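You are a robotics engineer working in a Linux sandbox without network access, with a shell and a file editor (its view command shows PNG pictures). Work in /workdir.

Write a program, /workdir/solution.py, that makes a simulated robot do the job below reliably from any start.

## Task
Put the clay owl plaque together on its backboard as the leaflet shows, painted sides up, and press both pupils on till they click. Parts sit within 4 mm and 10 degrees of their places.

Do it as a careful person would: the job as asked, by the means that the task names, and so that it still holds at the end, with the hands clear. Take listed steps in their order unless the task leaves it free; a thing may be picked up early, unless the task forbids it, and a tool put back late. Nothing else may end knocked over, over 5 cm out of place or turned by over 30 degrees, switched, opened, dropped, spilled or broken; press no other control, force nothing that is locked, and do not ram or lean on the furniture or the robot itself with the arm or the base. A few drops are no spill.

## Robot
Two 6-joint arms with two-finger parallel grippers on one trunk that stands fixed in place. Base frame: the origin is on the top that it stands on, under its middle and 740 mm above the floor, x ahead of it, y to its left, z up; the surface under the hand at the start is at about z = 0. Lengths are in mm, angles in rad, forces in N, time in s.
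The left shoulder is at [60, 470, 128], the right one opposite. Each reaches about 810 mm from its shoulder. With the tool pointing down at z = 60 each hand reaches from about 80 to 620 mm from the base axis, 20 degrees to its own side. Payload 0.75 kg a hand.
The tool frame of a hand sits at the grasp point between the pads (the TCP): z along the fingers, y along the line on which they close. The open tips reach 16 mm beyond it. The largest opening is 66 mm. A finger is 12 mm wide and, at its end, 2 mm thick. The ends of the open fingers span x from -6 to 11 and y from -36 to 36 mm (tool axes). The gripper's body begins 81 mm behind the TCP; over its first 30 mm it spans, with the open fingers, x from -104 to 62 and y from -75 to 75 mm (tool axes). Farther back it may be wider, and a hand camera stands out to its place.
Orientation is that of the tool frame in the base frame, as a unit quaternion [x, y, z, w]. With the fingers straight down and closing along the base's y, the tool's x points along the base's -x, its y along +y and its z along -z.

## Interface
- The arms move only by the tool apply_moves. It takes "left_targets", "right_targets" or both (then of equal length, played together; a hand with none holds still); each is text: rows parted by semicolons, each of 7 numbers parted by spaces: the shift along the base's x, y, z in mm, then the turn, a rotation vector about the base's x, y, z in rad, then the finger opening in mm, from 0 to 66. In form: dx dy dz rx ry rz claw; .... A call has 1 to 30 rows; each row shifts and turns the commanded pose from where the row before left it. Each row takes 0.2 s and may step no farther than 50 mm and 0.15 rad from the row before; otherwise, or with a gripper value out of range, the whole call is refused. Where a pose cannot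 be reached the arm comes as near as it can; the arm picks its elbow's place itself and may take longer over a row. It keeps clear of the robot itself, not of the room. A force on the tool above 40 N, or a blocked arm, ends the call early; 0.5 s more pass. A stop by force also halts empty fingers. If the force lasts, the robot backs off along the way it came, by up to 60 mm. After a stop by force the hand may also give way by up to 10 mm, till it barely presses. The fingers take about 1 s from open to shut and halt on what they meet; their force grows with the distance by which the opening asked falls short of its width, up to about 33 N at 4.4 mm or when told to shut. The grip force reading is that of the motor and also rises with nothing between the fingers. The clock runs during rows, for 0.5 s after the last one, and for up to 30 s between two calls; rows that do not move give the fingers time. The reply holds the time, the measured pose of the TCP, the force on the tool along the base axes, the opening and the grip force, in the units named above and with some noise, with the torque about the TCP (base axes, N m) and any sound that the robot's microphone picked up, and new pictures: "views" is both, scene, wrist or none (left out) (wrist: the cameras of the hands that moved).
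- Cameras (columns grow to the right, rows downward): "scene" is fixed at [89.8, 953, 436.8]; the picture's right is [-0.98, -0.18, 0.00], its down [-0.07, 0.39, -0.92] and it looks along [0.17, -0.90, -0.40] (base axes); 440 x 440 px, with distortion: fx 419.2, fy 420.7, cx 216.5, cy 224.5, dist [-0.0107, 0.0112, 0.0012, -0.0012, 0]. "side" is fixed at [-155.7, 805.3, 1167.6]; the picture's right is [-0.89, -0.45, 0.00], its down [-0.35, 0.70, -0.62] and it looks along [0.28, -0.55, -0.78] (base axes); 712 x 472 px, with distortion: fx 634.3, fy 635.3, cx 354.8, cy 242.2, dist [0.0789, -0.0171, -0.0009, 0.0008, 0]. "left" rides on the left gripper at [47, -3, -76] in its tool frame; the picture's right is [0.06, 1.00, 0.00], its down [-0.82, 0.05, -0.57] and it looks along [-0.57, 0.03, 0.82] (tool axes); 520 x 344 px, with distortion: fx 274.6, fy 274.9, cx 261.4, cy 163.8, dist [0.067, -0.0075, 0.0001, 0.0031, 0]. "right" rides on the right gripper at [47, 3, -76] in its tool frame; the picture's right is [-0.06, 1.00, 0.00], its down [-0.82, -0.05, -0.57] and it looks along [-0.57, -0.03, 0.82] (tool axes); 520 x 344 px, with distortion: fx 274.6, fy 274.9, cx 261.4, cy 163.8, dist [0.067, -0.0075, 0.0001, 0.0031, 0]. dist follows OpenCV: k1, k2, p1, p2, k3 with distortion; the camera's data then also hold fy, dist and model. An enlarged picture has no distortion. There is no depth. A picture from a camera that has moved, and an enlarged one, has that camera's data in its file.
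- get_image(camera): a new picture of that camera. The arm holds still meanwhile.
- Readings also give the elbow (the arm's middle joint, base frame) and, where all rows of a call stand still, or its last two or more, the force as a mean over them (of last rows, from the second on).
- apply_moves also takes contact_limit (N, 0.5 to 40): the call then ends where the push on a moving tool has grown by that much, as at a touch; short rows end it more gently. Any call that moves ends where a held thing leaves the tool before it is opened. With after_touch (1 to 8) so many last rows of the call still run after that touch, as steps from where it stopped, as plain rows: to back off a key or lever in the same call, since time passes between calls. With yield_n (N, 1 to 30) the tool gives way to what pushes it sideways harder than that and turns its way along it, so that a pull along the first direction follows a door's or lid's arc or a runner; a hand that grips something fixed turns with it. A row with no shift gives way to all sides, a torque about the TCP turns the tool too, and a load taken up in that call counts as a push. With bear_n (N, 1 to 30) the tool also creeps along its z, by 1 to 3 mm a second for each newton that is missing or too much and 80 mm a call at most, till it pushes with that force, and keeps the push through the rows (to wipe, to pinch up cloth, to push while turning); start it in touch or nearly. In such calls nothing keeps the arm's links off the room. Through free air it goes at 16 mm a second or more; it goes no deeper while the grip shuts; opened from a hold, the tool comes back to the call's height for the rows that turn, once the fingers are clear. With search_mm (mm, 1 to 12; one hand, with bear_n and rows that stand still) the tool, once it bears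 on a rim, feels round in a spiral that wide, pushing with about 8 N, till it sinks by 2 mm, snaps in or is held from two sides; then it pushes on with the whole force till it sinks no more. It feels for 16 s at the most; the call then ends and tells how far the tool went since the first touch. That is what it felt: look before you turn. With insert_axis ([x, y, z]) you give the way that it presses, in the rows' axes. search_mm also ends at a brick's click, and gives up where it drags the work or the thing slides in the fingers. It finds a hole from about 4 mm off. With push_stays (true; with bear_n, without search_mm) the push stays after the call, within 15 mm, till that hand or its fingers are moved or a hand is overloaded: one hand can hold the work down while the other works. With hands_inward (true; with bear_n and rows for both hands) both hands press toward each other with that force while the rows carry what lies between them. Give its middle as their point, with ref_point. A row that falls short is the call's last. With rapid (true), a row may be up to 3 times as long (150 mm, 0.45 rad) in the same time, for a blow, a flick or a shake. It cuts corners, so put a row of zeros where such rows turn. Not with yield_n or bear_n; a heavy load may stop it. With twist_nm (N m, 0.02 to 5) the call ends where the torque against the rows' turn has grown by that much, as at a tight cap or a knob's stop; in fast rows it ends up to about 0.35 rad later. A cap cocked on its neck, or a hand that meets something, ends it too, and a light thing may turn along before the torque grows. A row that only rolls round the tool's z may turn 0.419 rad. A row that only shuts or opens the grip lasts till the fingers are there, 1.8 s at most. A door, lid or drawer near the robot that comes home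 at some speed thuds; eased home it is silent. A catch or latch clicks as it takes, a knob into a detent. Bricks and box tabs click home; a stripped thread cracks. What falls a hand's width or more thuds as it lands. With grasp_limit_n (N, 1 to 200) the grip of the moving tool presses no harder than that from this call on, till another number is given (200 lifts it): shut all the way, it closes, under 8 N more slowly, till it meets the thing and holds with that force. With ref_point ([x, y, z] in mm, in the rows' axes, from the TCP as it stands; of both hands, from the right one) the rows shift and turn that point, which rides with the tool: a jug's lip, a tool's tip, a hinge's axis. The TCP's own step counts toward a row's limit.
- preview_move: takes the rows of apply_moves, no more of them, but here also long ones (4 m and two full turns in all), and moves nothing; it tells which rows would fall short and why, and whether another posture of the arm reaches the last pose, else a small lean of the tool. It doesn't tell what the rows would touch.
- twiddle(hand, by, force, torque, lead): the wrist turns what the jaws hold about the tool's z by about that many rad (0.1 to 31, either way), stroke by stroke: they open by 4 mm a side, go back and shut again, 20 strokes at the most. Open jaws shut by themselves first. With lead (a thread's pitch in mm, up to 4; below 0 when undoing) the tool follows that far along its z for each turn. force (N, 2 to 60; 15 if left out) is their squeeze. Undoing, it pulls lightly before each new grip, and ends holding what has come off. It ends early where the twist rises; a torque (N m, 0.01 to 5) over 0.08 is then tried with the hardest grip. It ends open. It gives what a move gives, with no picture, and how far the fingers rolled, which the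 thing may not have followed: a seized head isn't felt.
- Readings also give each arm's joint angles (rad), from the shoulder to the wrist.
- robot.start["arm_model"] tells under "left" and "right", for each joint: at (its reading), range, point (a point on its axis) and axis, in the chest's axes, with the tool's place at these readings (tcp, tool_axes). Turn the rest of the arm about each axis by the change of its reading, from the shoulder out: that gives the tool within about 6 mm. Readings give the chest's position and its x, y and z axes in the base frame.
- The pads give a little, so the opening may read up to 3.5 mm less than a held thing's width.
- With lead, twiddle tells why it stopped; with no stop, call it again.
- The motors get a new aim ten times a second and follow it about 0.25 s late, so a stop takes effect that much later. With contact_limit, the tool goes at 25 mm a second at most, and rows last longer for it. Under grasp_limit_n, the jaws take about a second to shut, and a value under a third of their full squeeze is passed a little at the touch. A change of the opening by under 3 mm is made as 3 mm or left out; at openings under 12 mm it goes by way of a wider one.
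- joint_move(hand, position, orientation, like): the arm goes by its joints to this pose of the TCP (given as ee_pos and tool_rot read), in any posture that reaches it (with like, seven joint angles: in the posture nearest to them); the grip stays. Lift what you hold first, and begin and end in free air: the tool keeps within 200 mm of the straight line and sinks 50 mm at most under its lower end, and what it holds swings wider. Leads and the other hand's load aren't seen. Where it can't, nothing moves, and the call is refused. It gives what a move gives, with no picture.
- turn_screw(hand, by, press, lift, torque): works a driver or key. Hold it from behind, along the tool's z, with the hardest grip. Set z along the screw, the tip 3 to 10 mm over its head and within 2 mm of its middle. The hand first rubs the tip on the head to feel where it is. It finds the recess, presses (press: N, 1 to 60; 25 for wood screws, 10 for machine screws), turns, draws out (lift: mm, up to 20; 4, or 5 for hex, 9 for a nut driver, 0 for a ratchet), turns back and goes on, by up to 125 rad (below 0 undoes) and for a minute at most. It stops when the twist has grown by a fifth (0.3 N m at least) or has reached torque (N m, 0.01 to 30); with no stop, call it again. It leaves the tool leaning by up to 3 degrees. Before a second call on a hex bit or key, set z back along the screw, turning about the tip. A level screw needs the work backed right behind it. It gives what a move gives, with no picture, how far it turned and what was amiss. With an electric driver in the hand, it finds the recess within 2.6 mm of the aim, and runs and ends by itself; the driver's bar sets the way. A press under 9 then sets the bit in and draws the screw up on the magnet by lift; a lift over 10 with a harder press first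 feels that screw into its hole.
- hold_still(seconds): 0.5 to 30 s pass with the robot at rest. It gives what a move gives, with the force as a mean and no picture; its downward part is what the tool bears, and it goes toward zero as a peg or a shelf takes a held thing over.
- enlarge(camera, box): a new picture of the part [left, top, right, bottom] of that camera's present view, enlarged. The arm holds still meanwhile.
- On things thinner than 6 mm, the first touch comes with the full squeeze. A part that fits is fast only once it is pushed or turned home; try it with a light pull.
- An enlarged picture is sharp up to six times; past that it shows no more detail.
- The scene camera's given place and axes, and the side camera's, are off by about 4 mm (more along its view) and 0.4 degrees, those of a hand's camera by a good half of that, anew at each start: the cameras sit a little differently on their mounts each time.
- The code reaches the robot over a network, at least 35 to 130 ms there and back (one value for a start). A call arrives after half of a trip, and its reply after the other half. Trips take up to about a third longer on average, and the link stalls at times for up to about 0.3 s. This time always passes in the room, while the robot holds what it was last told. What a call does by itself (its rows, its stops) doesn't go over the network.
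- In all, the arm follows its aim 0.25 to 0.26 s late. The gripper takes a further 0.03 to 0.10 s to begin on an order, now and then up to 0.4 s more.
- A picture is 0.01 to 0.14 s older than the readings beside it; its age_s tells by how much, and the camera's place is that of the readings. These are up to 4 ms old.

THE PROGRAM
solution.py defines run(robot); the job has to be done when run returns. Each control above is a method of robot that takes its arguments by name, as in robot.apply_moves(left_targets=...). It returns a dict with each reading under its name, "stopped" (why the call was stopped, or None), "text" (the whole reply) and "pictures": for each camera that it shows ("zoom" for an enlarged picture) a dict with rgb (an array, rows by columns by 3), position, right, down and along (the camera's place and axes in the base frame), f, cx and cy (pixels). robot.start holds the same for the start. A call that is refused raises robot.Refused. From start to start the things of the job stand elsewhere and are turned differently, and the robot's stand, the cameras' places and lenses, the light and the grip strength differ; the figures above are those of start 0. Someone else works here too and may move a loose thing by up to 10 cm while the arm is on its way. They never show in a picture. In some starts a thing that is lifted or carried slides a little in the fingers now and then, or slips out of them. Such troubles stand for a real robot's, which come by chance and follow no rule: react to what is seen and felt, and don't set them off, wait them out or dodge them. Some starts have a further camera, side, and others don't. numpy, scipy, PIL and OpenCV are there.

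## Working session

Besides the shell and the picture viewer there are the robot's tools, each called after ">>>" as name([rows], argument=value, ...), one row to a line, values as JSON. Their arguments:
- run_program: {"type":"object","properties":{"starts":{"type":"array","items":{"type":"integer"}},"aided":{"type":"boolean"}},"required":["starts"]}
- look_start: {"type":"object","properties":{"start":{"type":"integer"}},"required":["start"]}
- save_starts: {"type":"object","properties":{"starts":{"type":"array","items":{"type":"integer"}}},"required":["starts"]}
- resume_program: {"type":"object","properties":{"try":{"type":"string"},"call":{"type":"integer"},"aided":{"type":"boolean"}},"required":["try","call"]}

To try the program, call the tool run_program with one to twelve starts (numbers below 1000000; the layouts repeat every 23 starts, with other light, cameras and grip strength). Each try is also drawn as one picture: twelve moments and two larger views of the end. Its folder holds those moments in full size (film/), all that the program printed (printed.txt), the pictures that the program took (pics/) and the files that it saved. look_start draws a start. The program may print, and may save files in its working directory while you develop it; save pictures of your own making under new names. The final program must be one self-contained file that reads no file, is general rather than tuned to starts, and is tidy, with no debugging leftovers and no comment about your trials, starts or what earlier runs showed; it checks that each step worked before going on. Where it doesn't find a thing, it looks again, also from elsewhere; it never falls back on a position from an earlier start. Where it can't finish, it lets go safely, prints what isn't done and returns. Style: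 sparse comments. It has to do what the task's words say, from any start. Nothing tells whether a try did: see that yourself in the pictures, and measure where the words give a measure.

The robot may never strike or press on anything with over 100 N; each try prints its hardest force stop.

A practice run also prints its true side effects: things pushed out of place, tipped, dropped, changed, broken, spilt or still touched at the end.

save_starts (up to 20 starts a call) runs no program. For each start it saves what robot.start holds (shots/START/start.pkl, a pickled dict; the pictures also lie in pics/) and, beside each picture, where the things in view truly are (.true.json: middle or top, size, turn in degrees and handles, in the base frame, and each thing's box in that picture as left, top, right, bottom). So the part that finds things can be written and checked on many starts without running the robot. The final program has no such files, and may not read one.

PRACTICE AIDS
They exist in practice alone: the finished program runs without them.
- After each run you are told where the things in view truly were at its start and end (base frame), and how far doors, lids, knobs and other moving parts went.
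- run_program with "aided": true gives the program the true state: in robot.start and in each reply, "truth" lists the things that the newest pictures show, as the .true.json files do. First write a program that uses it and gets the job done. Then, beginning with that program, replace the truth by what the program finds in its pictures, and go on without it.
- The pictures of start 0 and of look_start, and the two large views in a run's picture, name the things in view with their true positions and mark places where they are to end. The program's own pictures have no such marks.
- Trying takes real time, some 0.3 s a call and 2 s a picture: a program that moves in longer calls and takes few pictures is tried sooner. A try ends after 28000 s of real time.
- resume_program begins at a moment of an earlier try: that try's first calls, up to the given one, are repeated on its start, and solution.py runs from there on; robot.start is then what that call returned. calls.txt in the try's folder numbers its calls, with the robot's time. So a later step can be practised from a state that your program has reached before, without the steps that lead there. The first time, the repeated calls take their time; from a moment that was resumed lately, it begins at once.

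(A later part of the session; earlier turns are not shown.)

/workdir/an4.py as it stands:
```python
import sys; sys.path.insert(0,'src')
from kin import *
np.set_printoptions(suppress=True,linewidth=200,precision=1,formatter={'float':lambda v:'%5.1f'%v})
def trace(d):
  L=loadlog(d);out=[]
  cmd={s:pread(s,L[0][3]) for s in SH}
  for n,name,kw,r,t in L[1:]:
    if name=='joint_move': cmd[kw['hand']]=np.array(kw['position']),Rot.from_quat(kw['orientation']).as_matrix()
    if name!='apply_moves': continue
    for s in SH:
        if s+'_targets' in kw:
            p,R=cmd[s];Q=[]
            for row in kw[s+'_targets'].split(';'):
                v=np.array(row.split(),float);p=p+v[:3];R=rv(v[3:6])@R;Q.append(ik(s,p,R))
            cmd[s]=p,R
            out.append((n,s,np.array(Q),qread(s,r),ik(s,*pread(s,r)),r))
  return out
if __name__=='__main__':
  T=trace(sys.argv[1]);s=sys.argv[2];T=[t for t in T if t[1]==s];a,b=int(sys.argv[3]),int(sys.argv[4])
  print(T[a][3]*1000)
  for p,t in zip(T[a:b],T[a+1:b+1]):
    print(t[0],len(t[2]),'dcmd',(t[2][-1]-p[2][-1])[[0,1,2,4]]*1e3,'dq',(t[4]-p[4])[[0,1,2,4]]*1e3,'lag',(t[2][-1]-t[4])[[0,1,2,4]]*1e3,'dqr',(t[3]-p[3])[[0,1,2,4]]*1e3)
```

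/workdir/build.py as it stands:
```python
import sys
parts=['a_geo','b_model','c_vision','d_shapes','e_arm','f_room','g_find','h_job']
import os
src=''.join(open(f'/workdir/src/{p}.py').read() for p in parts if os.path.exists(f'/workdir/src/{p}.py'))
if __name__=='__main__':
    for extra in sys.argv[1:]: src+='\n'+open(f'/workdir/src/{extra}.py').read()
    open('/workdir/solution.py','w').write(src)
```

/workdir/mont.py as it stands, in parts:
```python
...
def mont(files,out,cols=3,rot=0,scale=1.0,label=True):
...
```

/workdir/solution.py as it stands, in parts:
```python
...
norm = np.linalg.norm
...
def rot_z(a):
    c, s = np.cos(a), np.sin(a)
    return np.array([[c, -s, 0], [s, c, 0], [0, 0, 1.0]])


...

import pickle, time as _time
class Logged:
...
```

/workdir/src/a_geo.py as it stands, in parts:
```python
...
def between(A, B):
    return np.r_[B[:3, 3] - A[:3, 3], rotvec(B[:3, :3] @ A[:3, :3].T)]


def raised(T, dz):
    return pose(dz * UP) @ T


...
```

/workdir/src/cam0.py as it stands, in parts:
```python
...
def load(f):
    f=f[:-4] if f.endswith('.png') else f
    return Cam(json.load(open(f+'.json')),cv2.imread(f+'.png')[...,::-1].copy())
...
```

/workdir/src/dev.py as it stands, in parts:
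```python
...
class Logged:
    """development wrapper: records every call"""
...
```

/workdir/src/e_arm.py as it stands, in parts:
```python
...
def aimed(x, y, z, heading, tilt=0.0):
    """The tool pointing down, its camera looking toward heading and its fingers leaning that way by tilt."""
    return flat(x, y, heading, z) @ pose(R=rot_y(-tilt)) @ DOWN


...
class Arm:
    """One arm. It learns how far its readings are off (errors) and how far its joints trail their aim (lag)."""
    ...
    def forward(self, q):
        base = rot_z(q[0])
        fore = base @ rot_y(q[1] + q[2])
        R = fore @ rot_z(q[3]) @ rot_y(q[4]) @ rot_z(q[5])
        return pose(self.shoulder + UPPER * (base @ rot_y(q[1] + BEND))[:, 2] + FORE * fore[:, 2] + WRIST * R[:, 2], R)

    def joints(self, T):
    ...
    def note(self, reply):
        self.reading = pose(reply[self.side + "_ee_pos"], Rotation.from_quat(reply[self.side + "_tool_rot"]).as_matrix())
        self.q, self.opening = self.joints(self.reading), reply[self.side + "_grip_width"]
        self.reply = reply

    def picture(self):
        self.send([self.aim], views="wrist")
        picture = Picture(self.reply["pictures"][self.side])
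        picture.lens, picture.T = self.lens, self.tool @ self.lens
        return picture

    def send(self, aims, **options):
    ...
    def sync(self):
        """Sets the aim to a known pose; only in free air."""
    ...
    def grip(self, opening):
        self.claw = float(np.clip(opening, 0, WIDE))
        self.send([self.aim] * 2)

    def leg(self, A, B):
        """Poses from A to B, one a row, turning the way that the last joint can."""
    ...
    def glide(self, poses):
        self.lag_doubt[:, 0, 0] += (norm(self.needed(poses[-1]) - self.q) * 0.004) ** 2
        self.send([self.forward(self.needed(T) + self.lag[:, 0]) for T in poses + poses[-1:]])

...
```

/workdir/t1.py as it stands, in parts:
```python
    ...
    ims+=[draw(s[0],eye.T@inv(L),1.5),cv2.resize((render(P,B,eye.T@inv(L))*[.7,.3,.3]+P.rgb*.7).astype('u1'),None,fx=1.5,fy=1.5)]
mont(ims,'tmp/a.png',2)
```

View /workdir/start0/pics/000_side.png

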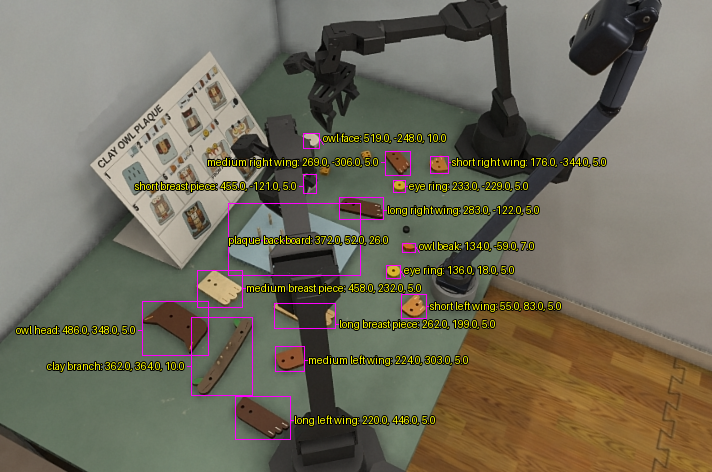

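```bash
cd /workdir && python3 an4.py runs/009_start1 left 0 55 | cut -c1-125; ls runs/009_start1 runs/009_start1/pics; cat lib.py mont.py
```

```text
[-127.0 -131.0 1841.0 -45.0 1782.0 -131.0]
5 1 dcmd [  0.0   0.0   0.0   0.0] dq [  1.2  -3.0   1.8   1.2] lag [ -1.8 -23.6  -2.4   6.2] dqr [  0.0  -2.0   2.0   2.0]
6 17 dcmd [-954.5 725.3 -995.1  76.6] dq [-953.9 703.7 -975.4  75.3] lag [ -2.5  -1.9 -22.1   7.5] dqr [-953.0 700.0 -972.0  
7 1 dcmd [  0.0   0.0   0.0   0.0] dq [  0.3  -1.3   2.3  -2.6] lag [ -2.7  -0.6 -24.4  10.1] dqr [  0.0   0.0  -2.0   0.0]
8 10 dcmd [293.1 -250.2 403.4 -313.5] dq [286.6 -209.3 380.1 -303.5] lag [  3.8 -41.5  -1.0   0.1] dqr [286.0 -209.0 382.0 -3
9 1 dcmd [  0.0   0.0   0.0   0.0] dq [  0.2  -0.3   0.4  -0.1] lag [  3.6 -41.2  -1.5   0.2] dqr [  0.0   0.0   2.0   0.0]
10 8 dcmd [293.6  36.6 -55.7 267.1] dq [295.7   2.2 -45.2 264.9] lag [  1.6  -6.8 -12.0   2.4] dqr [297.0   0.0 -43.0 263.0]
11 1 dcmd [  0.0   0.0   0.0   0.0] dq [ -0.4  -0.8   0.5  -1.3] lag [  1.9  -6.0 -12.4   3.7] dqr [  0.0   0.0  -2.0   0.0]
12 11 dcmd [281.3 -395.2 535.6 -355.4] dq [278.7 -371.2 522.1 -348.5] lag [  4.5 -30.0   1.1  -3.1] dqr [277.0 -368.0 520.0 -
13 1 dcmd [  0.0   0.0   0.0   0.0] dq [  0.6  -0.4   0.5  -0.4] lag [  3.9 -29.6   0.6  -2.8] dqr [  2.0  -2.0   2.0   0.0]
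14 6 dcmd [-76.7 -321.1 320.8 -127.8] dq [-64.5 -326.4 319.3 -124.6] lag [ -8.2 -24.3   2.1  -6.0] dqr [-66.0 -328.0 319.0 -1
15 1 dcmd [  0.0   0.0   0.0   0.0] dq [ -0.2  -0.6   0.8  -0.3] lag [ -8.0 -23.7   1.2  -5.7] dqr [  0.0   0.0   0.0  -1.0]
16 30 dcmd [-703.9 319.4 -315.0 296.0] dq [-711.8 329.5 -316.4 295.2] lag [ -0.1 -33.9   2.6  -4.9] dqr [-713.0 330.0 -316.0 
17 16 dcmd [-32.8 -234.2 240.3 -510.7] dq [-36.9 -244.1 245.8 -512.1] lag [  4.0 -24.0  -2.9  -3.5] dqr [-36.0 -245.0 246.0 -
18 1 dcmd [  0.0   0.0   0.0   0.0] dq [  0.1  -0.7   1.0  -0.3] lag [  4.0 -23.3  -3.9  -3.2] dqr [  0.0   0.0   0.0   0.0]
19 8 dcmd [-237.9 455.2 -525.0 199.7] dq [-236.5 435.8 -516.8 200.1] lag [  2.5  -3.8 -12.1  -3.6] dqr [-236.0 435.0 -515.0 1
20 1 dcmd [  0.0   0.0   0.0   0.0] dq [ -0.1   0.6  -1.2   0.6] lag [  2.6  -4.5 -10.9  -4.2] dqr [  0.0   0.0  -1.0   0.0]
21 30 dcmd [432.8  78.1 -108.6 375.3] dq [428.6 109.9 -114.7 369.5] lag [  6.9 -36.2  -4.8   1.6] dqr [428.0 111.0 -116.0 372
22 13 dcmd [ 41.1 -320.8 414.5 -512.6] dq [ 44.0 -328.4 413.0 -509.5] lag [  4.0 -28.6  -3.3  -1.5] dqr [ 43.0 -328.0 412.0 -
23 1 dcmd [  0.0   0.0   0.0   0.0] dq [ -0.2  -0.2   0.3  -0.1] lag [  4.2 -28.4  -3.6  -1.4] dqr [  0.0   0.0   0.0   0.0]
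24 17 dcmd [-153.4 721.7 -755.7 284.0] dq [-151.3 696.7 -740.3 282.5] lag [  2.2  -3.4 -19.0  -0.0] dqr [-150.0 697.0 -740.0 
25 3 dcmd [ -8.3   6.0   1.9  -6.8] dq [-10.9   4.4   5.0 -16.1] lag [  4.8  -1.8 -22.1   9.2] dqr [-12.0   5.0   6.0 -14.0]
26 4 dcmd [ 12.5 -32.6 -21.3  25.4] dq [ 10.7   1.4 -30.9  31.6] lag [  6.6 -35.7 -12.5   3.0] dqr [ 12.0   0.0 -30.0  30.0]
27 3 dcmd [  1.2   0.0  22.1 -11.3] dq [  3.5  -1.4  10.1  -6.0] lag [  4.3 -34.3  -0.6  -2.3] dqr [  4.0   0.0   9.0  -5.0]
28 3 dcmd [ -5.5  -1.2 -14.6   5.2] dq [ -3.4  -0.4   0.1  -0.4] lag [  2.3 -35.1 -15.2   3.3] dqr [ -4.0   0.0   0.0   1.0]
29 3 dcmd [  4.3   0.7  -0.2   0.7] dq [  0.3   0.2  -2.7  -0.3] lag [  6.3 -34.6 -12.6   4.3] dqr [  0.0  -2.0  -2.0  -1.0]
30 4 dcmd [  1.1  35.0  37.6 -34.5] dq [  0.9   7.1  28.6 -30.1] lag [  6.5  -6.8  -3.6  -0.1] dqr [  0.0   7.0  28.0 -32.0]
31 3 dcmd [ -0.3 -32.1 -14.8   6.9] dq [  1.6  -0.6  -2.4   1.3] lag [  4.6 -38.3 -16.0   5.5] dqr [  2.0   2.0  -4.0   4.0]
32 3 dcmd [ -3.2  -2.1   7.0  -2.5] dq [ -0.8  -0.7  -1.2  -1.1] lag [  2.3 -39.6  -7.8   4.2] dqr [  0.0  -2.0  -1.0  -2.0]
33 3 dcmd [  1.4  -1.2   4.5   1.8] dq [ -0.3   0.9  -2.6   6.1] lag [  4.0 -41.8  -0.7  -0.2] dqr [  0.0   0.0   0.0   5.0]
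34 3 dcmd [  4.3  21.8 -17.6  -1.4] dq [  3.1  -0.4  -0.6  -3.4] lag [  5.2 -19.5 -17.8   1.9] dqr [  2.0   0.0  -2.0  -2.0]
35 3 dcmd [  1.2 -24.9  20.5  -2.4] dq [  0.4  -0.4   1.3   1.1] lag [  6.0 -44.1   1.4  -1.7] dqr [  0.0   0.0   2.0   0.0]
36 3 dcmd [ -0.2  -2.5   4.2  -1.9] dq [  0.7  -0.5   3.5  -1.1] lag [  5.1 -46.1   2.1  -2.5] dqr [  2.0  -2.0   3.0  -1.0]
37 3 dcmd [ -1.5  -1.9   1.1  -1.1] dq [ -0.2  -1.0   0.9   2.2] lag [  3.8 -47.0   2.3  -5.8] dqr [  0.0   0.0   0.0   1.0]
38 3 dcmd [  0.3  -1.2  -0.1  -2.5] dq [  0.0  -0.2  -0.9   1.2] lag [  4.1 -48.1   3.1  -9.5] dqr [  0.0   0.0   0.0   0.0]
39 3 dcmd [ -0.0  -1.1   0.5  -3.2] dq [  0.9  -2.5   2.7  -8.3] lag [  3.1 -46.7   0.9  -4.3] dqr [  0.0  -1.0   0.0  -7.0]
40 3 dcmd [ -5.7  29.5 -18.3   8.9] dq [ -2.7   1.5  -5.6  -1.0] lag [  0.1 -18.7 -11.9   5.6] dqr [ -2.0   0.0  -3.0   0.0]
41 3 dcmd [  2.4 -16.1  16.5   3.2] dq [ -0.5  -0.7   9.0   3.3] lag [  3.1 -34.0  -4.4   5.5] dqr [  0.0   0.0   8.0   2.0]
42 3 dcmd [  0.8   8.2 -14.4  -1.8] dq [ -0.1  -1.4  -8.5   1.6] lag [  4.0 -24.4 -10.2   2.1] dqr [  0.0   0.0 -10.0   5.0]
43 3 dcmd [  0.1  13.1  10.8  -4.8] dq [  0.6   1.6   0.6  -3.3] lag [  3.5 -12.9  -0.0   0.6] dqr [  0.0   0.0   3.0  -5.0]
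44 3 dcmd [ -0.8 -15.0   1.3   6.5] dq [ -0.4  -1.2   9.1  -3.5] lag [  3.1 -26.7  -7.9  10.6] dqr [  0.0   0.0   7.0  -3.0]
45 4 dcmd [  0.5  20.6  18.4 -35.3] dq [ -1.5   1.6  20.0 -29.3] lag [  5.2  -7.8  -9.5   4.7] dqr [ -2.0   1.0  19.0 -28.0]
46 3 dcmd [  1.3   3.8  -8.1  11.8] dq [ -0.1   2.7  -3.5   9.2] lag [  6.5  -6.7 -14.1   7.2] dqr [  0.0   2.0   0.0   7.0]
47 3 dcmd [  1.2   1.5   2.1  -6.5] dq [  0.3   0.5  -0.9   0.4] lag [  7.5  -5.7 -11.1   0.3] dqr [  0.0   0.0  -1.0   0.0]
48 3 dcmd [  0.7   1.2   1.5  -1.8] dq [  0.7   2.7   0.9  -0.8] lag [  7.5  -7.2 -10.4  -0.6] dqr [  0.0   4.0   0.0   0.0]
49 3 dcmd [ -0.8 -20.5  -1.4  -1.0] dq [ -0.3   1.0  -5.1   1.4] lag [  6.9 -28.7  -6.7  -3.0] dqr [  0.0   0.0  -4.0   1.0]
50 4 dcmd [  0.4 -24.0 -36.7  48.5] dq [  2.8  -3.2 -30.2  43.4] lag [  4.6 -49.5 -13.2   2.1] dqr [  2.0  -4.0 -29.0  42.0]
51 3 dcmd [ -4.1  -5.4   2.8  -7.3] dq [ -0.8 -10.3  -1.8 -10.7] lag [  1.2 -44.6  -8.7   5.5] dqr [  0.0 -10.0  -2.0 -10.0]
52 3 dcmd [  1.0  40.7   2.1   6.0] dq [ -1.4   0.6   4.0   2.7] lag [  3.6  -4.5 -10.5   8.8] dqr [  0.0   1.0   2.0   3.0]
53 3 dcmd [  1.9   2.0  -5.0   2.9] dq [  0.7   0.3   0.9   0.0] lag [  4.8  -2.7 -16.4  11.6] dqr [  0.0   0.0   0.0   2.0]
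54 4 dcmd [ -1.0  10.1  37.1 -45.0] dq [  0.1  12.4  30.6 -35.9] lag [  3.6  -5.0  -9.9   2.5] dqr [  0.0  13.0  31.0 -38.0]
55 22 dcmd [816.0 -846.2 790.3 381.0] dq [817.1 -833.9 791.1 374.0] lag [  2.6 -17.3 -10.7   9.6] dqr [817.0 -835.0 792.0 375
runs/009_start1:
calls.txt
film
film.png
log.pkl
pics
printed.txt
solution.py

runs/009_start1/pics:
000_left.json
000_left.png
000_right.json
000_right.png
000_scene.json
000_scene.png
000_side.json
000_side.png
006_left.json
006_left.png
009_left.json
009_left.png
011_left.json
011_left.png
014_left.json
014_left.png
016_left.json
016_left.png
019_left.json
019_left.png
023_left.json
023_left.png
026_left.json
026_left.png
030_left.json
030_left.png
071_right.json
071_right.png
073_right.json
073_right.png
076_right.json
076_right.png
079_right.json
079_right.png
081_right.json
081_right.png
084_right.json
084_right.png
088_right.json
088_right.png
091_right.json
091_right.png
095_right.json
095_right.png
from ds import *
for f in('src/a_geo.py','src/b_model.py','src/c_vision.py','shapes0.py'): exec(compile(open(f).read(),f,'exec'))
import time,pickle
def pic(f):
    d=json.load(open(f[:-4]+'.json'));d['rgb']=cv2.imread(f)[...,::-1];return Picture(d)
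def draw(e,camera,sc=2,gam=.7):
    im=cv2.resize((255*(e.picture.rgb/255)**gam).astype('u1'),None,fx=sc,fy=sc,interpolation=cv2.INTER_CUBIC)
    if len(e.uv):
        r,_,X=e.misfit(camera);uv=e.picture.pixels(X)
        for p,f,x in zip(uv,e.found,r):
            cv2.circle(im,tuple((((p+.5)*sc-.5)*16).astype(int)),14,(0,255,0) if f and abs(x)<1 else (255,0,0),-1,cv2.LINE_AA,4)
    return im
def render(P,bodies,camera,step=1):
    uv=np.stack(np.meshgrid(np.arange(0,P.size[0],step),np.arange(0,P.size[1],step)),-1).astype(float)
    return cast(bodies,camera,P.rays(uv.reshape(-1,2)))[2].reshape(uv.shape[:2]+(3,)).astype('u1')
import sys, numpy as np
from PIL import Image, ImageDraw
def mont(files,out,cols=3,rot=0,scale=1.0,label=True):
    ims=[(Image.open(f).convert('RGB') if isinstance(f,str) else Image.fromarray(f)) for f in files]
    if rot: ims=[i.rotate(rot,expand=True) for i in ims]
    if scale!=1: ims=[i.resize((int(i.width*scale),int(i.height*scale)),Image.LANCZOS) for i in ims]
    w=max(i.width for i in ims);h=max(i.height for i in ims)
    rows=(len(ims)+cols-1)//cols
    M=Image.new('RGB',(w*cols,h*rows))
    for k,i in enumerate(ims):
        M.paste(i,((k%cols)*w,(k//cols)*h))
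        if label and isinstance(files[k],str): ImageDraw.Draw(M).text(((k%cols)*w+3,(k//cols)*h+2),files[k].split('/')[-1][:-4],fill=(255,0,255))
    M.save(out)
if __name__=='__main__':
    mont(sys.argv[5:],sys.argv[1],int(sys.argv[2]),int(sys.argv[3]),float(sys.argv[4]))
```

```bash
cd /workdir && cat > src/t.py <<'EOF'
def run(robot):
    robot=Logged(robot)
    a=Arm(robot,'left');b=Arm(robot,'right')
    b.sync();b.glide(b.leg(b.tool,aimed(300,-430,210,0,-.35)))
    a.sync()
    T=aimed(370,60,110,0,0.1)
    a.glide(a.leg(a.tool,T))
    c=a.joints(a.aim);out=[]
    for j,st,n in((4,1.5,22),(2,2,26),(1,3,28),(0,1,18),(3,1.5,20),(5,1.5,16)):
        for sg,k in((1,n*2//3),(-1,n),(1,n//3)):
            for i in range(k):
                c[j]+=sg*st/1000;a.send([a.forward(c)]);out.append((j,c.copy(),a.q.copy(),a.reading[:3,3].copy()))
    pickle.dump(out,open('ramp.pkl','wb'))
    a.picture();print({k:v for k,v in a.reply['pictures']['left'].items() if k!='rgb'},a.reply['left_tool_rot'],a.reply['left_ee_pos'],list(a.reply))
EOF
python3 build.py dev t
```

```text
(no output)
```

>>> run_program(starts=[1])

```text
start 1: the program ran to its end; ended at 212 s after 260 calls; force stops 0; side effects: none; picture: runs/010_start1/film.png
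truly, at the start (base frame, mm): plaque backboard middle [335.0, -10.0, 26.0], turned -90.0 degrees; long breast piece middle [244.0, 157.0, 5.0], turned -94.0 degrees; medium breast piece middle [509.0, 222.0, 5.0], turned -177.0 degrees; short breast piece middle [524.0, -424.0, 5.0], turned 39.0 degrees; long left wing middle [269.0, 381.0, 5.0], turned 26.0 degrees; medium left wing middle [288.0, 251.0, 5.0], turned -168.0 degrees; short left wing middle [145.0, -84.0, 5.0], turned 0.0 degrees; long right wing middle [232.0, -171.0, 5.0], turned -91.0 degrees; medium right wing middle [368.0, -167.0, 5.0], turned -78.0 degrees; short right wing middle [159.0, -277.0, 5.0], turned 15.0 degrees; owl head middle [544.0, 367.0, 5.0], turned -135.0 degrees; owl face middle [446.0, -300.0, 10.0], turned -32.0 degrees; owl beak middle [241.0, -325.0, 7.0], turned -72.0 degrees; eye ring middle [298.0, -235.0, 5.0], turned -22.0 degrees; eye ring middle [336.0, -375.0, 5.0], turned 161.0 degrees; clay branch middle [392.0, 333.0, 10.0], turned -97.0 degrees
truly, at the end (base frame, mm): plaque backboard middle [335.0, -10.0, 26.0], turned -90.0 degrees; long breast piece middle [244.0, 157.0, 5.0], turned -94.0 degrees; medium breast piece middle [509.0, 222.0, 5.0], turned -177.0 degrees; short breast piece middle [524.0, -424.0, 5.0], turned 39.0 degrees; long left wing middle [269.0, 381.0, 5.0], turned 26.0 degrees; medium left wing middle [288.0, 251.0, 5.0], turned -168.0 degrees; short left wing middle [145.0, -84.0, 5.0], turned 0.0 degrees; long right wing middle [232.0, -171.0, 5.0], turned -91.0 degrees; medium right wing middle [368.0, -167.0, 5.0], turned -78.0 degrees; short right wing middle [159.0, -277.0, 5.0], turned 15.0 degrees; owl head middle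 [544.0, 367.0, 5.0], turned -135.0 degrees; owl face middle [446.0, -300.0, 10.0], turned -32.0 degrees; owl beak middle [241.0, -325.0, 7.0], turned -72.0 degrees; eye ring middle [298.0, -235.0, 5.0], turned -22.0 degrees; eye ring middle [336.0, -375.0, 5.0], turned 161.0 degrees; clay branch middle [392.0, 333.0, 10.0], turned -97.0 degrees
{'position': array([315.9,  56.1, 175. ]), 'right': array([-0.0667,  0.9977, -0.0068]), 'down': array([0.7569, 0.055 , 0.6511]), 'along': array([ 0.65  ,  0.0381, -0.7589]), 'f': 274.6, 'cx': 261.4, 'cy': 163.8, 'fy': 274.9, 'dist': array([ 0.067 , -0.0075,  0.0001,  0.0031,  0.    ]), 'model': 'radial', 'age_s': 0.021} [-0.003, 0.999, -0.001, 0.048] [370.5, 58.5, 105.0] ['stopped', 'text', 'time', 'left_ee_pos', 'left_tool_rot', 'left_contact_force', 'left_mean force', 'left_ft_torque', 'left_grip_width', 'left_grasp_force', 'left_joint angles', 'left_elbow', 'right_ee_pos', 'right_tool_rot', 'right_contact_force', 'right_mean force', 'right_ft_torque', 'right_grip_width', 'right_grasp_force', 'right_joint angles', 'right_elbow', "left joints allow a turn about the tool's z of", 'chest position', 'chest axes', 'pictures']
```

```bash
cd /workdir && cat > plot.py <<'EOF'
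import cv2,numpy as np
def plot(series,w=420,h=300,title=''):
    im=np.full((h,w,3),255,'u1');A=np.vstack([np.c_[x,y] for x,y in series]);lo,hi=A.min(0),A.max(0)+1e-9
    for k,(x,y) in enumerate(series):
        P=((np.c_[x,y]-lo)/(hi-lo)*(w-50,-(h-50))+(35,h-25)).astype(np.int32);c=[(200,0,0),(0,0,200),(0,140,0),(150,0,150),(0,150,150),(0,0,0)][k%6]
        cv2.polylines(im,[P],False,c,1,cv2.LINE_AA)
        for p in P: cv2.circle(im,tuple(map(int,p)),2,c,-1)
    for t,p in((f'{title} x {lo[0]:.1f}..{hi[0]:.1f} y {lo[1]:.1f}..{hi[1]:.1f}',(5,14)),): cv2.putText(im,t,p,0,.45,(0,0,0),1,cv2.LINE_AA)
    return im
EOF
python3 - <<'EOF'
import pickle,numpy as np,cv2
from plot import plot
from mont import mont
O=pickle.load(open('runs/010_start1/ramp.pkl','rb'));ims=[]
src=open('solution.py').read();exec(src[:src.index('import pickle')])
for j in (4,2,1,0,3,5):
    o=[x for x in O if x[0]==j];c=np.array([x[1][j] for x in o]);q=np.array([x[2][j] for x in o])
    ims.append(plot([((c-c[0])*1e3,(q-c[0])*1e3)],title=f'j{j}'))
    P=np.array([x[3] for x in o]);print(j,np.round(np.linalg.norm(np.diff(P,axis=0),axis=1),1))
mont(ims,'tmp/a.png',3)
EOF
```

```text
4 [0.5 0.3 0.2 0.5 0.9 0.2 0.9 1.2 0.2 0.4 0.2 0.5 0.2 0.2 0.  0.  0.9 0.2
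 0.5 0.6 0.1 0.1 0.3 1.  0.1 0.  0.5 0.1 0.1 0.6 0.1 0.8 0.1 1.3 0.1 0.1
 0.2 0.4 1.1 1.  0.1 0.1]
2 [0.8 0.1 1.3 0.8 0.3 1.6 0.2 0.3 0.3 1.  0.4 2.9 0.2 0.7 0.1 1.9 0.2 0.
 0.3 0.2 1.5 1.2 0.2 0.1 0.5 0.2 1.6 0.2 1.5 0.3 2.1 1.7 1.1 0.7 0.8 1.6
 2.7 0.3 0.2 0.5 2.  0.7 0.7 0.1 0.2 0.2 0.2 0.2 0.2 3. ]
1 [0.1 0.5 0.2 1.9 0.5 4.  0.2 1.4 3.5 0.8 2.6 0.3 2.7 1.9 0.7 1.7 1.3 1.
 0.4 0.2 0.2 0.9 1.4 0.1 0.6 0.4 0.7 1.4 0.1 0.5 0.2 0.2 3.1 2.  0.2 0.8
 4.8 0.2 0.6 2.  2.8 1.2 1.2 2.8 1.6 0.3 0.2 0.5 0.6 0.1 0.5 0.7 0.1 0.7]
0 [0.1 0.4 0.7 0.4 0.9 0.1 1.4 0.2 0.1 1.7 0.1 0.1 0.1 0.1 0.2 0.2 1.3 0.1
 0.4 1.2 0.1 0.1 0.1 0.1 1.  0.1 0.1 1.1 0.2 0.1 0.1 0.1 0.2 0.1 0.2]
3 [1.3 0.2 0.2 0.1 0.5 0.2 2.  0.  0.1 0.  0.1 0.  0.1 0.1 0.1 0.  0.  0.1
 0.1 0.1 1.4 1.4 0.2 0.1 0.2 0.4 0.6 0.3 2.  0.1 0.1 0.  0.1 0.1 0.1 0.
 0.1 0.1]
5 [0.5 0.1 0.1 1.2 0.2 0.1 0.1 0.1 0.1 0.  0.  0.1 0.4 0.1 0.  0.1 0.1 0.1
 0.1 0.1 0.2 0.1 0.2 0.2 0.2 0.  0.1 0.1 0.4 0. ]
```

View /workdir/tmp/a.png

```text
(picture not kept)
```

```bash
cd /workdir && python3 - <<'EOF'
import pickle,numpy as np,cv2
from plot import plot
from mont import mont
O=pickle.load(open('runs/010_start1/ramp.pkl','rb'));ims=[]
src=open('solution.py').read();exec(src[:src.index('import pickle')])
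class R: pass
a=Arm.__new__(Arm);a.shoulder=np.array([60,470,128.])
for j in (4,2,1,0,3,5):
    o=[x for x in O if x[0]==j];c=np.array([x[1] for x in o]);q=np.array([x[2] for x in o]);n=np.arange(len(o))
    ims.append(plot([(n,(q[:,k]-q[0,k])*1e3) for k in range(6)],title=f'j{j}'))
for j in (4,2,1,0,3,5):
    o=[x for x in O if x[0]==j];c=np.array([x[1] for x in o]);q=np.array([x[2] for x in o]);n=np.arange(len(o))
    C=np.array([a.forward(k)[:3,3] for k in c]);P=np.array([x[3] for x in o]);B=rot_z(c[0,0])
    ims.append(plot([(n,((P-P[0])@B)[:,k]) for k in range(3)]+[(n,((C-C[0])@B)[:,k]) for k in range(3)],title=f'j{j} rad,tan,z'))
mont(ims,'tmp/a.png',3)
EOF
```

```text
(no output)
```

View /workdir/tmp/a.png

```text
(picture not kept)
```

```bash
cd /workdir && cat > src/t.py <<'EOF'
def run(robot):
    robot=Logged(robot)
    np.set_printoptions(suppress=True,linewidth=200,precision=1)
    a=Arm(robot,'left');b=Arm(robot,'right')
    b.sync();b.glide(b.leg(b.tool,aimed(300,-430,210,0,-.35)))
    a.sync();a.picture()
    T=aimed(370,125,110,-1.5,0)
    a.glide(a.leg(a.tool,T));a.picture()
    a.grip(0);a.grip(0)
    a.glide(a.leg(a.tool,raised(T,-65)));a.picture()
    def show(): r=a.reply;print(robot.n,a.aim[:3,3],a.reading[:3,3],np.degrees(between(a.aim,a.reading)[3:]),np.array(r['left_contact_force']),np.array(r['left_ft_torque'])*10,(a.joints(a.aim)-a.q)*1e3)
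    for i in range(17):
        try: a.send([raised(a.aim,-4),raised(a.aim,-4)])
        except Halted as e: print(e);break
        show()
        if i in(9,16): a.picture()
    a.glide(a.leg(a.tool,raised(T,-70)));a.sync();show()
    for i in range(2):
        r=robot.apply_moves(left_targets=';'.join(['0 0 0 0 0 0 0']*20),bear_n=10+15*i);a.note(r);show();print(r['text'][:60],r['stopped'])
    r=robot.apply_moves(left_targets=';'.join(['0 0 20 0 0 0 0']*6));a.note(r);show()
EOF
python3 build.py dev t
```

```text
(no output)
```

>>> run_program(starts=[1])

```text
start 1: the program ran to its end; ended at 43 s after 30 calls; force stops 1, the hardest at 48 N; side effects: none; picture: runs/011_start1/film.png
truly, at the start (base frame, mm): plaque backboard middle [335.0, -10.0, 26.0], turned -90.0 degrees; long breast piece middle [244.0, 157.0, 5.0], turned -94.0 degrees; medium breast piece middle [509.0, 222.0, 5.0], turned -177.0 degrees; short breast piece middle [524.0, -424.0, 5.0], turned 39.0 degrees; long left wing middle [269.0, 381.0, 5.0], turned 26.0 degrees; medium left wing middle [288.0, 251.0, 5.0], turned -168.0 degrees; short left wing middle [145.0, -84.0, 5.0], turned 0.0 degrees; long right wing middle [232.0, -171.0, 5.0], turned -91.0 degrees; medium right wing middle [368.0, -167.0, 5.0], turned -78.0 degrees; short right wing middle [159.0, -277.0, 5.0], turned 15.0 degrees; owl head middle [544.0, 367.0, 5.0], turned -135.0 degrees; owl face middle [446.0, -300.0, 10.0], turned -32.0 degrees; owl beak middle [241.0, -325.0, 7.0], turned -72.0 degrees; eye ring middle [298.0, -235.0, 5.0], turned -22.0 degrees; eye ring middle [336.0, -375.0, 5.0], turned 161.0 degrees; clay branch middle [392.0, 333.0, 10.0], turned -97.0 degrees
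truly, at the end (base frame, mm): plaque backboard middle [335.0, -10.0, 26.0], turned -90.0 degrees; long breast piece middle [244.0, 157.0, 5.0], turned -94.0 degrees; medium breast piece middle [509.0, 222.0, 5.0], turned -177.0 degrees; short breast piece middle [524.0, -424.0, 5.0], turned 39.0 degrees; long left wing middle [269.0, 381.0, 5.0], turned 26.0 degrees; medium left wing middle [288.0, 251.0, 5.0], turned -168.0 degrees; short left wing middle [145.0, -84.0, 5.0], turned 0.0 degrees; long right wing middle [232.0, -171.0, 5.0], turned -91.0 degrees; medium right wing middle [368.0, -167.0, 5.0], turned -78.0 degrees; short right wing middle [159.0, -277.0, 5.0], turned 15.0 degrees; owl head middle [544.0, 367.0, 5.0], turned -135.0 degrees; owl face middle [446.0, -300.0, 10.0], turned -32.0 degrees; owl beak middle [241.0, -325.0, 7.0], turned -72.0 degrees; eye ring middle [298.0, -235.0, 5.0], turned -22.0 degrees; eye ring middle [336.0, -375.0, 5.0], turned 161.0 degrees; clay branch middle [392.0, 333.0, 10.0], turned -97.0 degrees
11 [372.1 122.7  44.4] [371.7 124.3  42. ] [0.5 0.3 0.2] [ 3.  -2.9  5.7] [2.9 1.7 0.2] [-0.6 -5.  -0.1 -3.  -5.2  3.4]
12 [372.1 122.7  40.4] [371.8 124.2  38.8] [0.5 0.3 0.2] [ 2.5 -2.8  5.9] [2.8 1.9 0.3] [-0.6 -4.4  1.8 -3.  -7.6  3.4]
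13 [372.1 122.7  36.4] [371.4 124.7  34.6] [0.5 0.3 0.2] [ 2.4 -1.8  5. ] [2.7 1.6 0.3] [-0.6 -2.7 -1.7 -3.  -5.8  3.4]
14 [372.1 122.7  32.4] [371.7 124.2  31.7] [0.5 0.2 0.2] [ 1.7 -2.1  5.5] [ 2.9  1.4 -0.4] [-0.3 -1.7  0.5 -3.2 -7.1  3.8]
15 [372.1 122.7  28.4] [372.3 123.9  26.9] [0.4 0.1 0.2] [ 1.6 -2.7  5.6] [2.8 1.7 0.1] [-0.8 -3.6  0.8 -3.5 -3.5  5. ]
16 [372.1 122.7  24.4] [372.4 123.8  23.2] [0.5 0.2 0.2] [ 1.9 -2.8  5.5] [2.8 2.1 0. ] [-0.9 -4.8  4.  -3.3 -7.5  4.8]
17 [372.1 122.7  20.4] [372.  124.1  19.2] [0.5 0.2 0.2] [ 2.4 -2.5  4.7] [2.8 1.5 0.1] [-0.7 -3.3  1.5 -3.3 -6.4  5.1]
18 [372.1 122.7  16.4] [372.1 124.4  15.5] [0.5 0.2 0.2] [ 3.  -2.3  4.6] [ 2.6  1.8 -0.2] [-1.3 -2.4  1.1 -3.3 -6.9  4.5]
19 [372.1 122.7  12.4] [372.1 124.3  13.3] [0.5 0.2 0.2] [-2.3  2.5 10.6] [1.4 1.  0.1] [ -1.1   0.3   3.2  -3.3 -11.7   4.7]
20 [372.1 122.7   8.4] [372.1 124.4  13.3] [0.5 0.2 0.2] [-0.6  1.5 17. ] [4.7 3.6 0.4] [ -1.3   7.1   6.4  -3.3 -21.7   4.6]
22 [372.1 122.7   4.4] [372.1 124.4  13.3] [0.4 0.1 0.2] [-1.4  0.5 24.1] [5.7 4.  0.7] [ -1.2  14.9   7.9  -3.5 -29.    4.7]
23 [372.1 122.7   0.4] [372.1 124.5  13.4] [0.3 0.  0.2] [-3.9  3.8 30. ] [6.5 4.6 0.8] [ -1.2  23.2   8.8  -3.7 -36.3   4.8]
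24 [372.1 122.7  -3.6] [372.1 124.6  13.4] [ 0.1 -0.1  0.2] [-4.1  5.7 32.7] [6.6 5.9 1.2] [ -1.2  32.7   7.4  -4.2 -40.3   5. ]
stopped in row 2 (left hand): the force on the tool passed its limit at 48 N (the readings are from after the stop); the commanded pose is now the measured one
27 [369.1 126.4  29.9] [368.6 127.8  26.4] [0.3 0.3 0. ] [-1.   0.8  2.3] [ 0.  -1.   0.1] [-1.7 -5.9 -3.   1.1  1.1 -2.2]
28 [369.1 126.4  29.9] [369.  127.4  13.3] [ 0.3  0.2 -0. ] [ 0.6 -0.1 14.6] [3.4 3.2 0.6] [ -0.9 -27.  -15.4  -1.3  36.3  -0.2]
time: 36.6
left_ee_pos: [369.0, 127.4, 13.3]
left_tool_rot:  None
29 [369.1 126.4  29.9] [369.1 127.5  13.3] [-0.  -0.2 -0. ] [-4.8  4.7 29.7] [6.1 4.3 1. ] [ -0.9 -22.3 -23.6  -2.1  47.8   0.2]
time: 41.2
left_ee_pos: [369.1, 127.5, 13.3]
left_tool_rot:  None
30 [369.1 126.4  29.9] [365.6 129.1  94.4] [ 2.3  2.1 -0.1] [-0.9  0.5 -7.6] [-2.3 -1.7  0.2] [   1.1   57.5  132.2    1.4 -243.7   -0.8]
```

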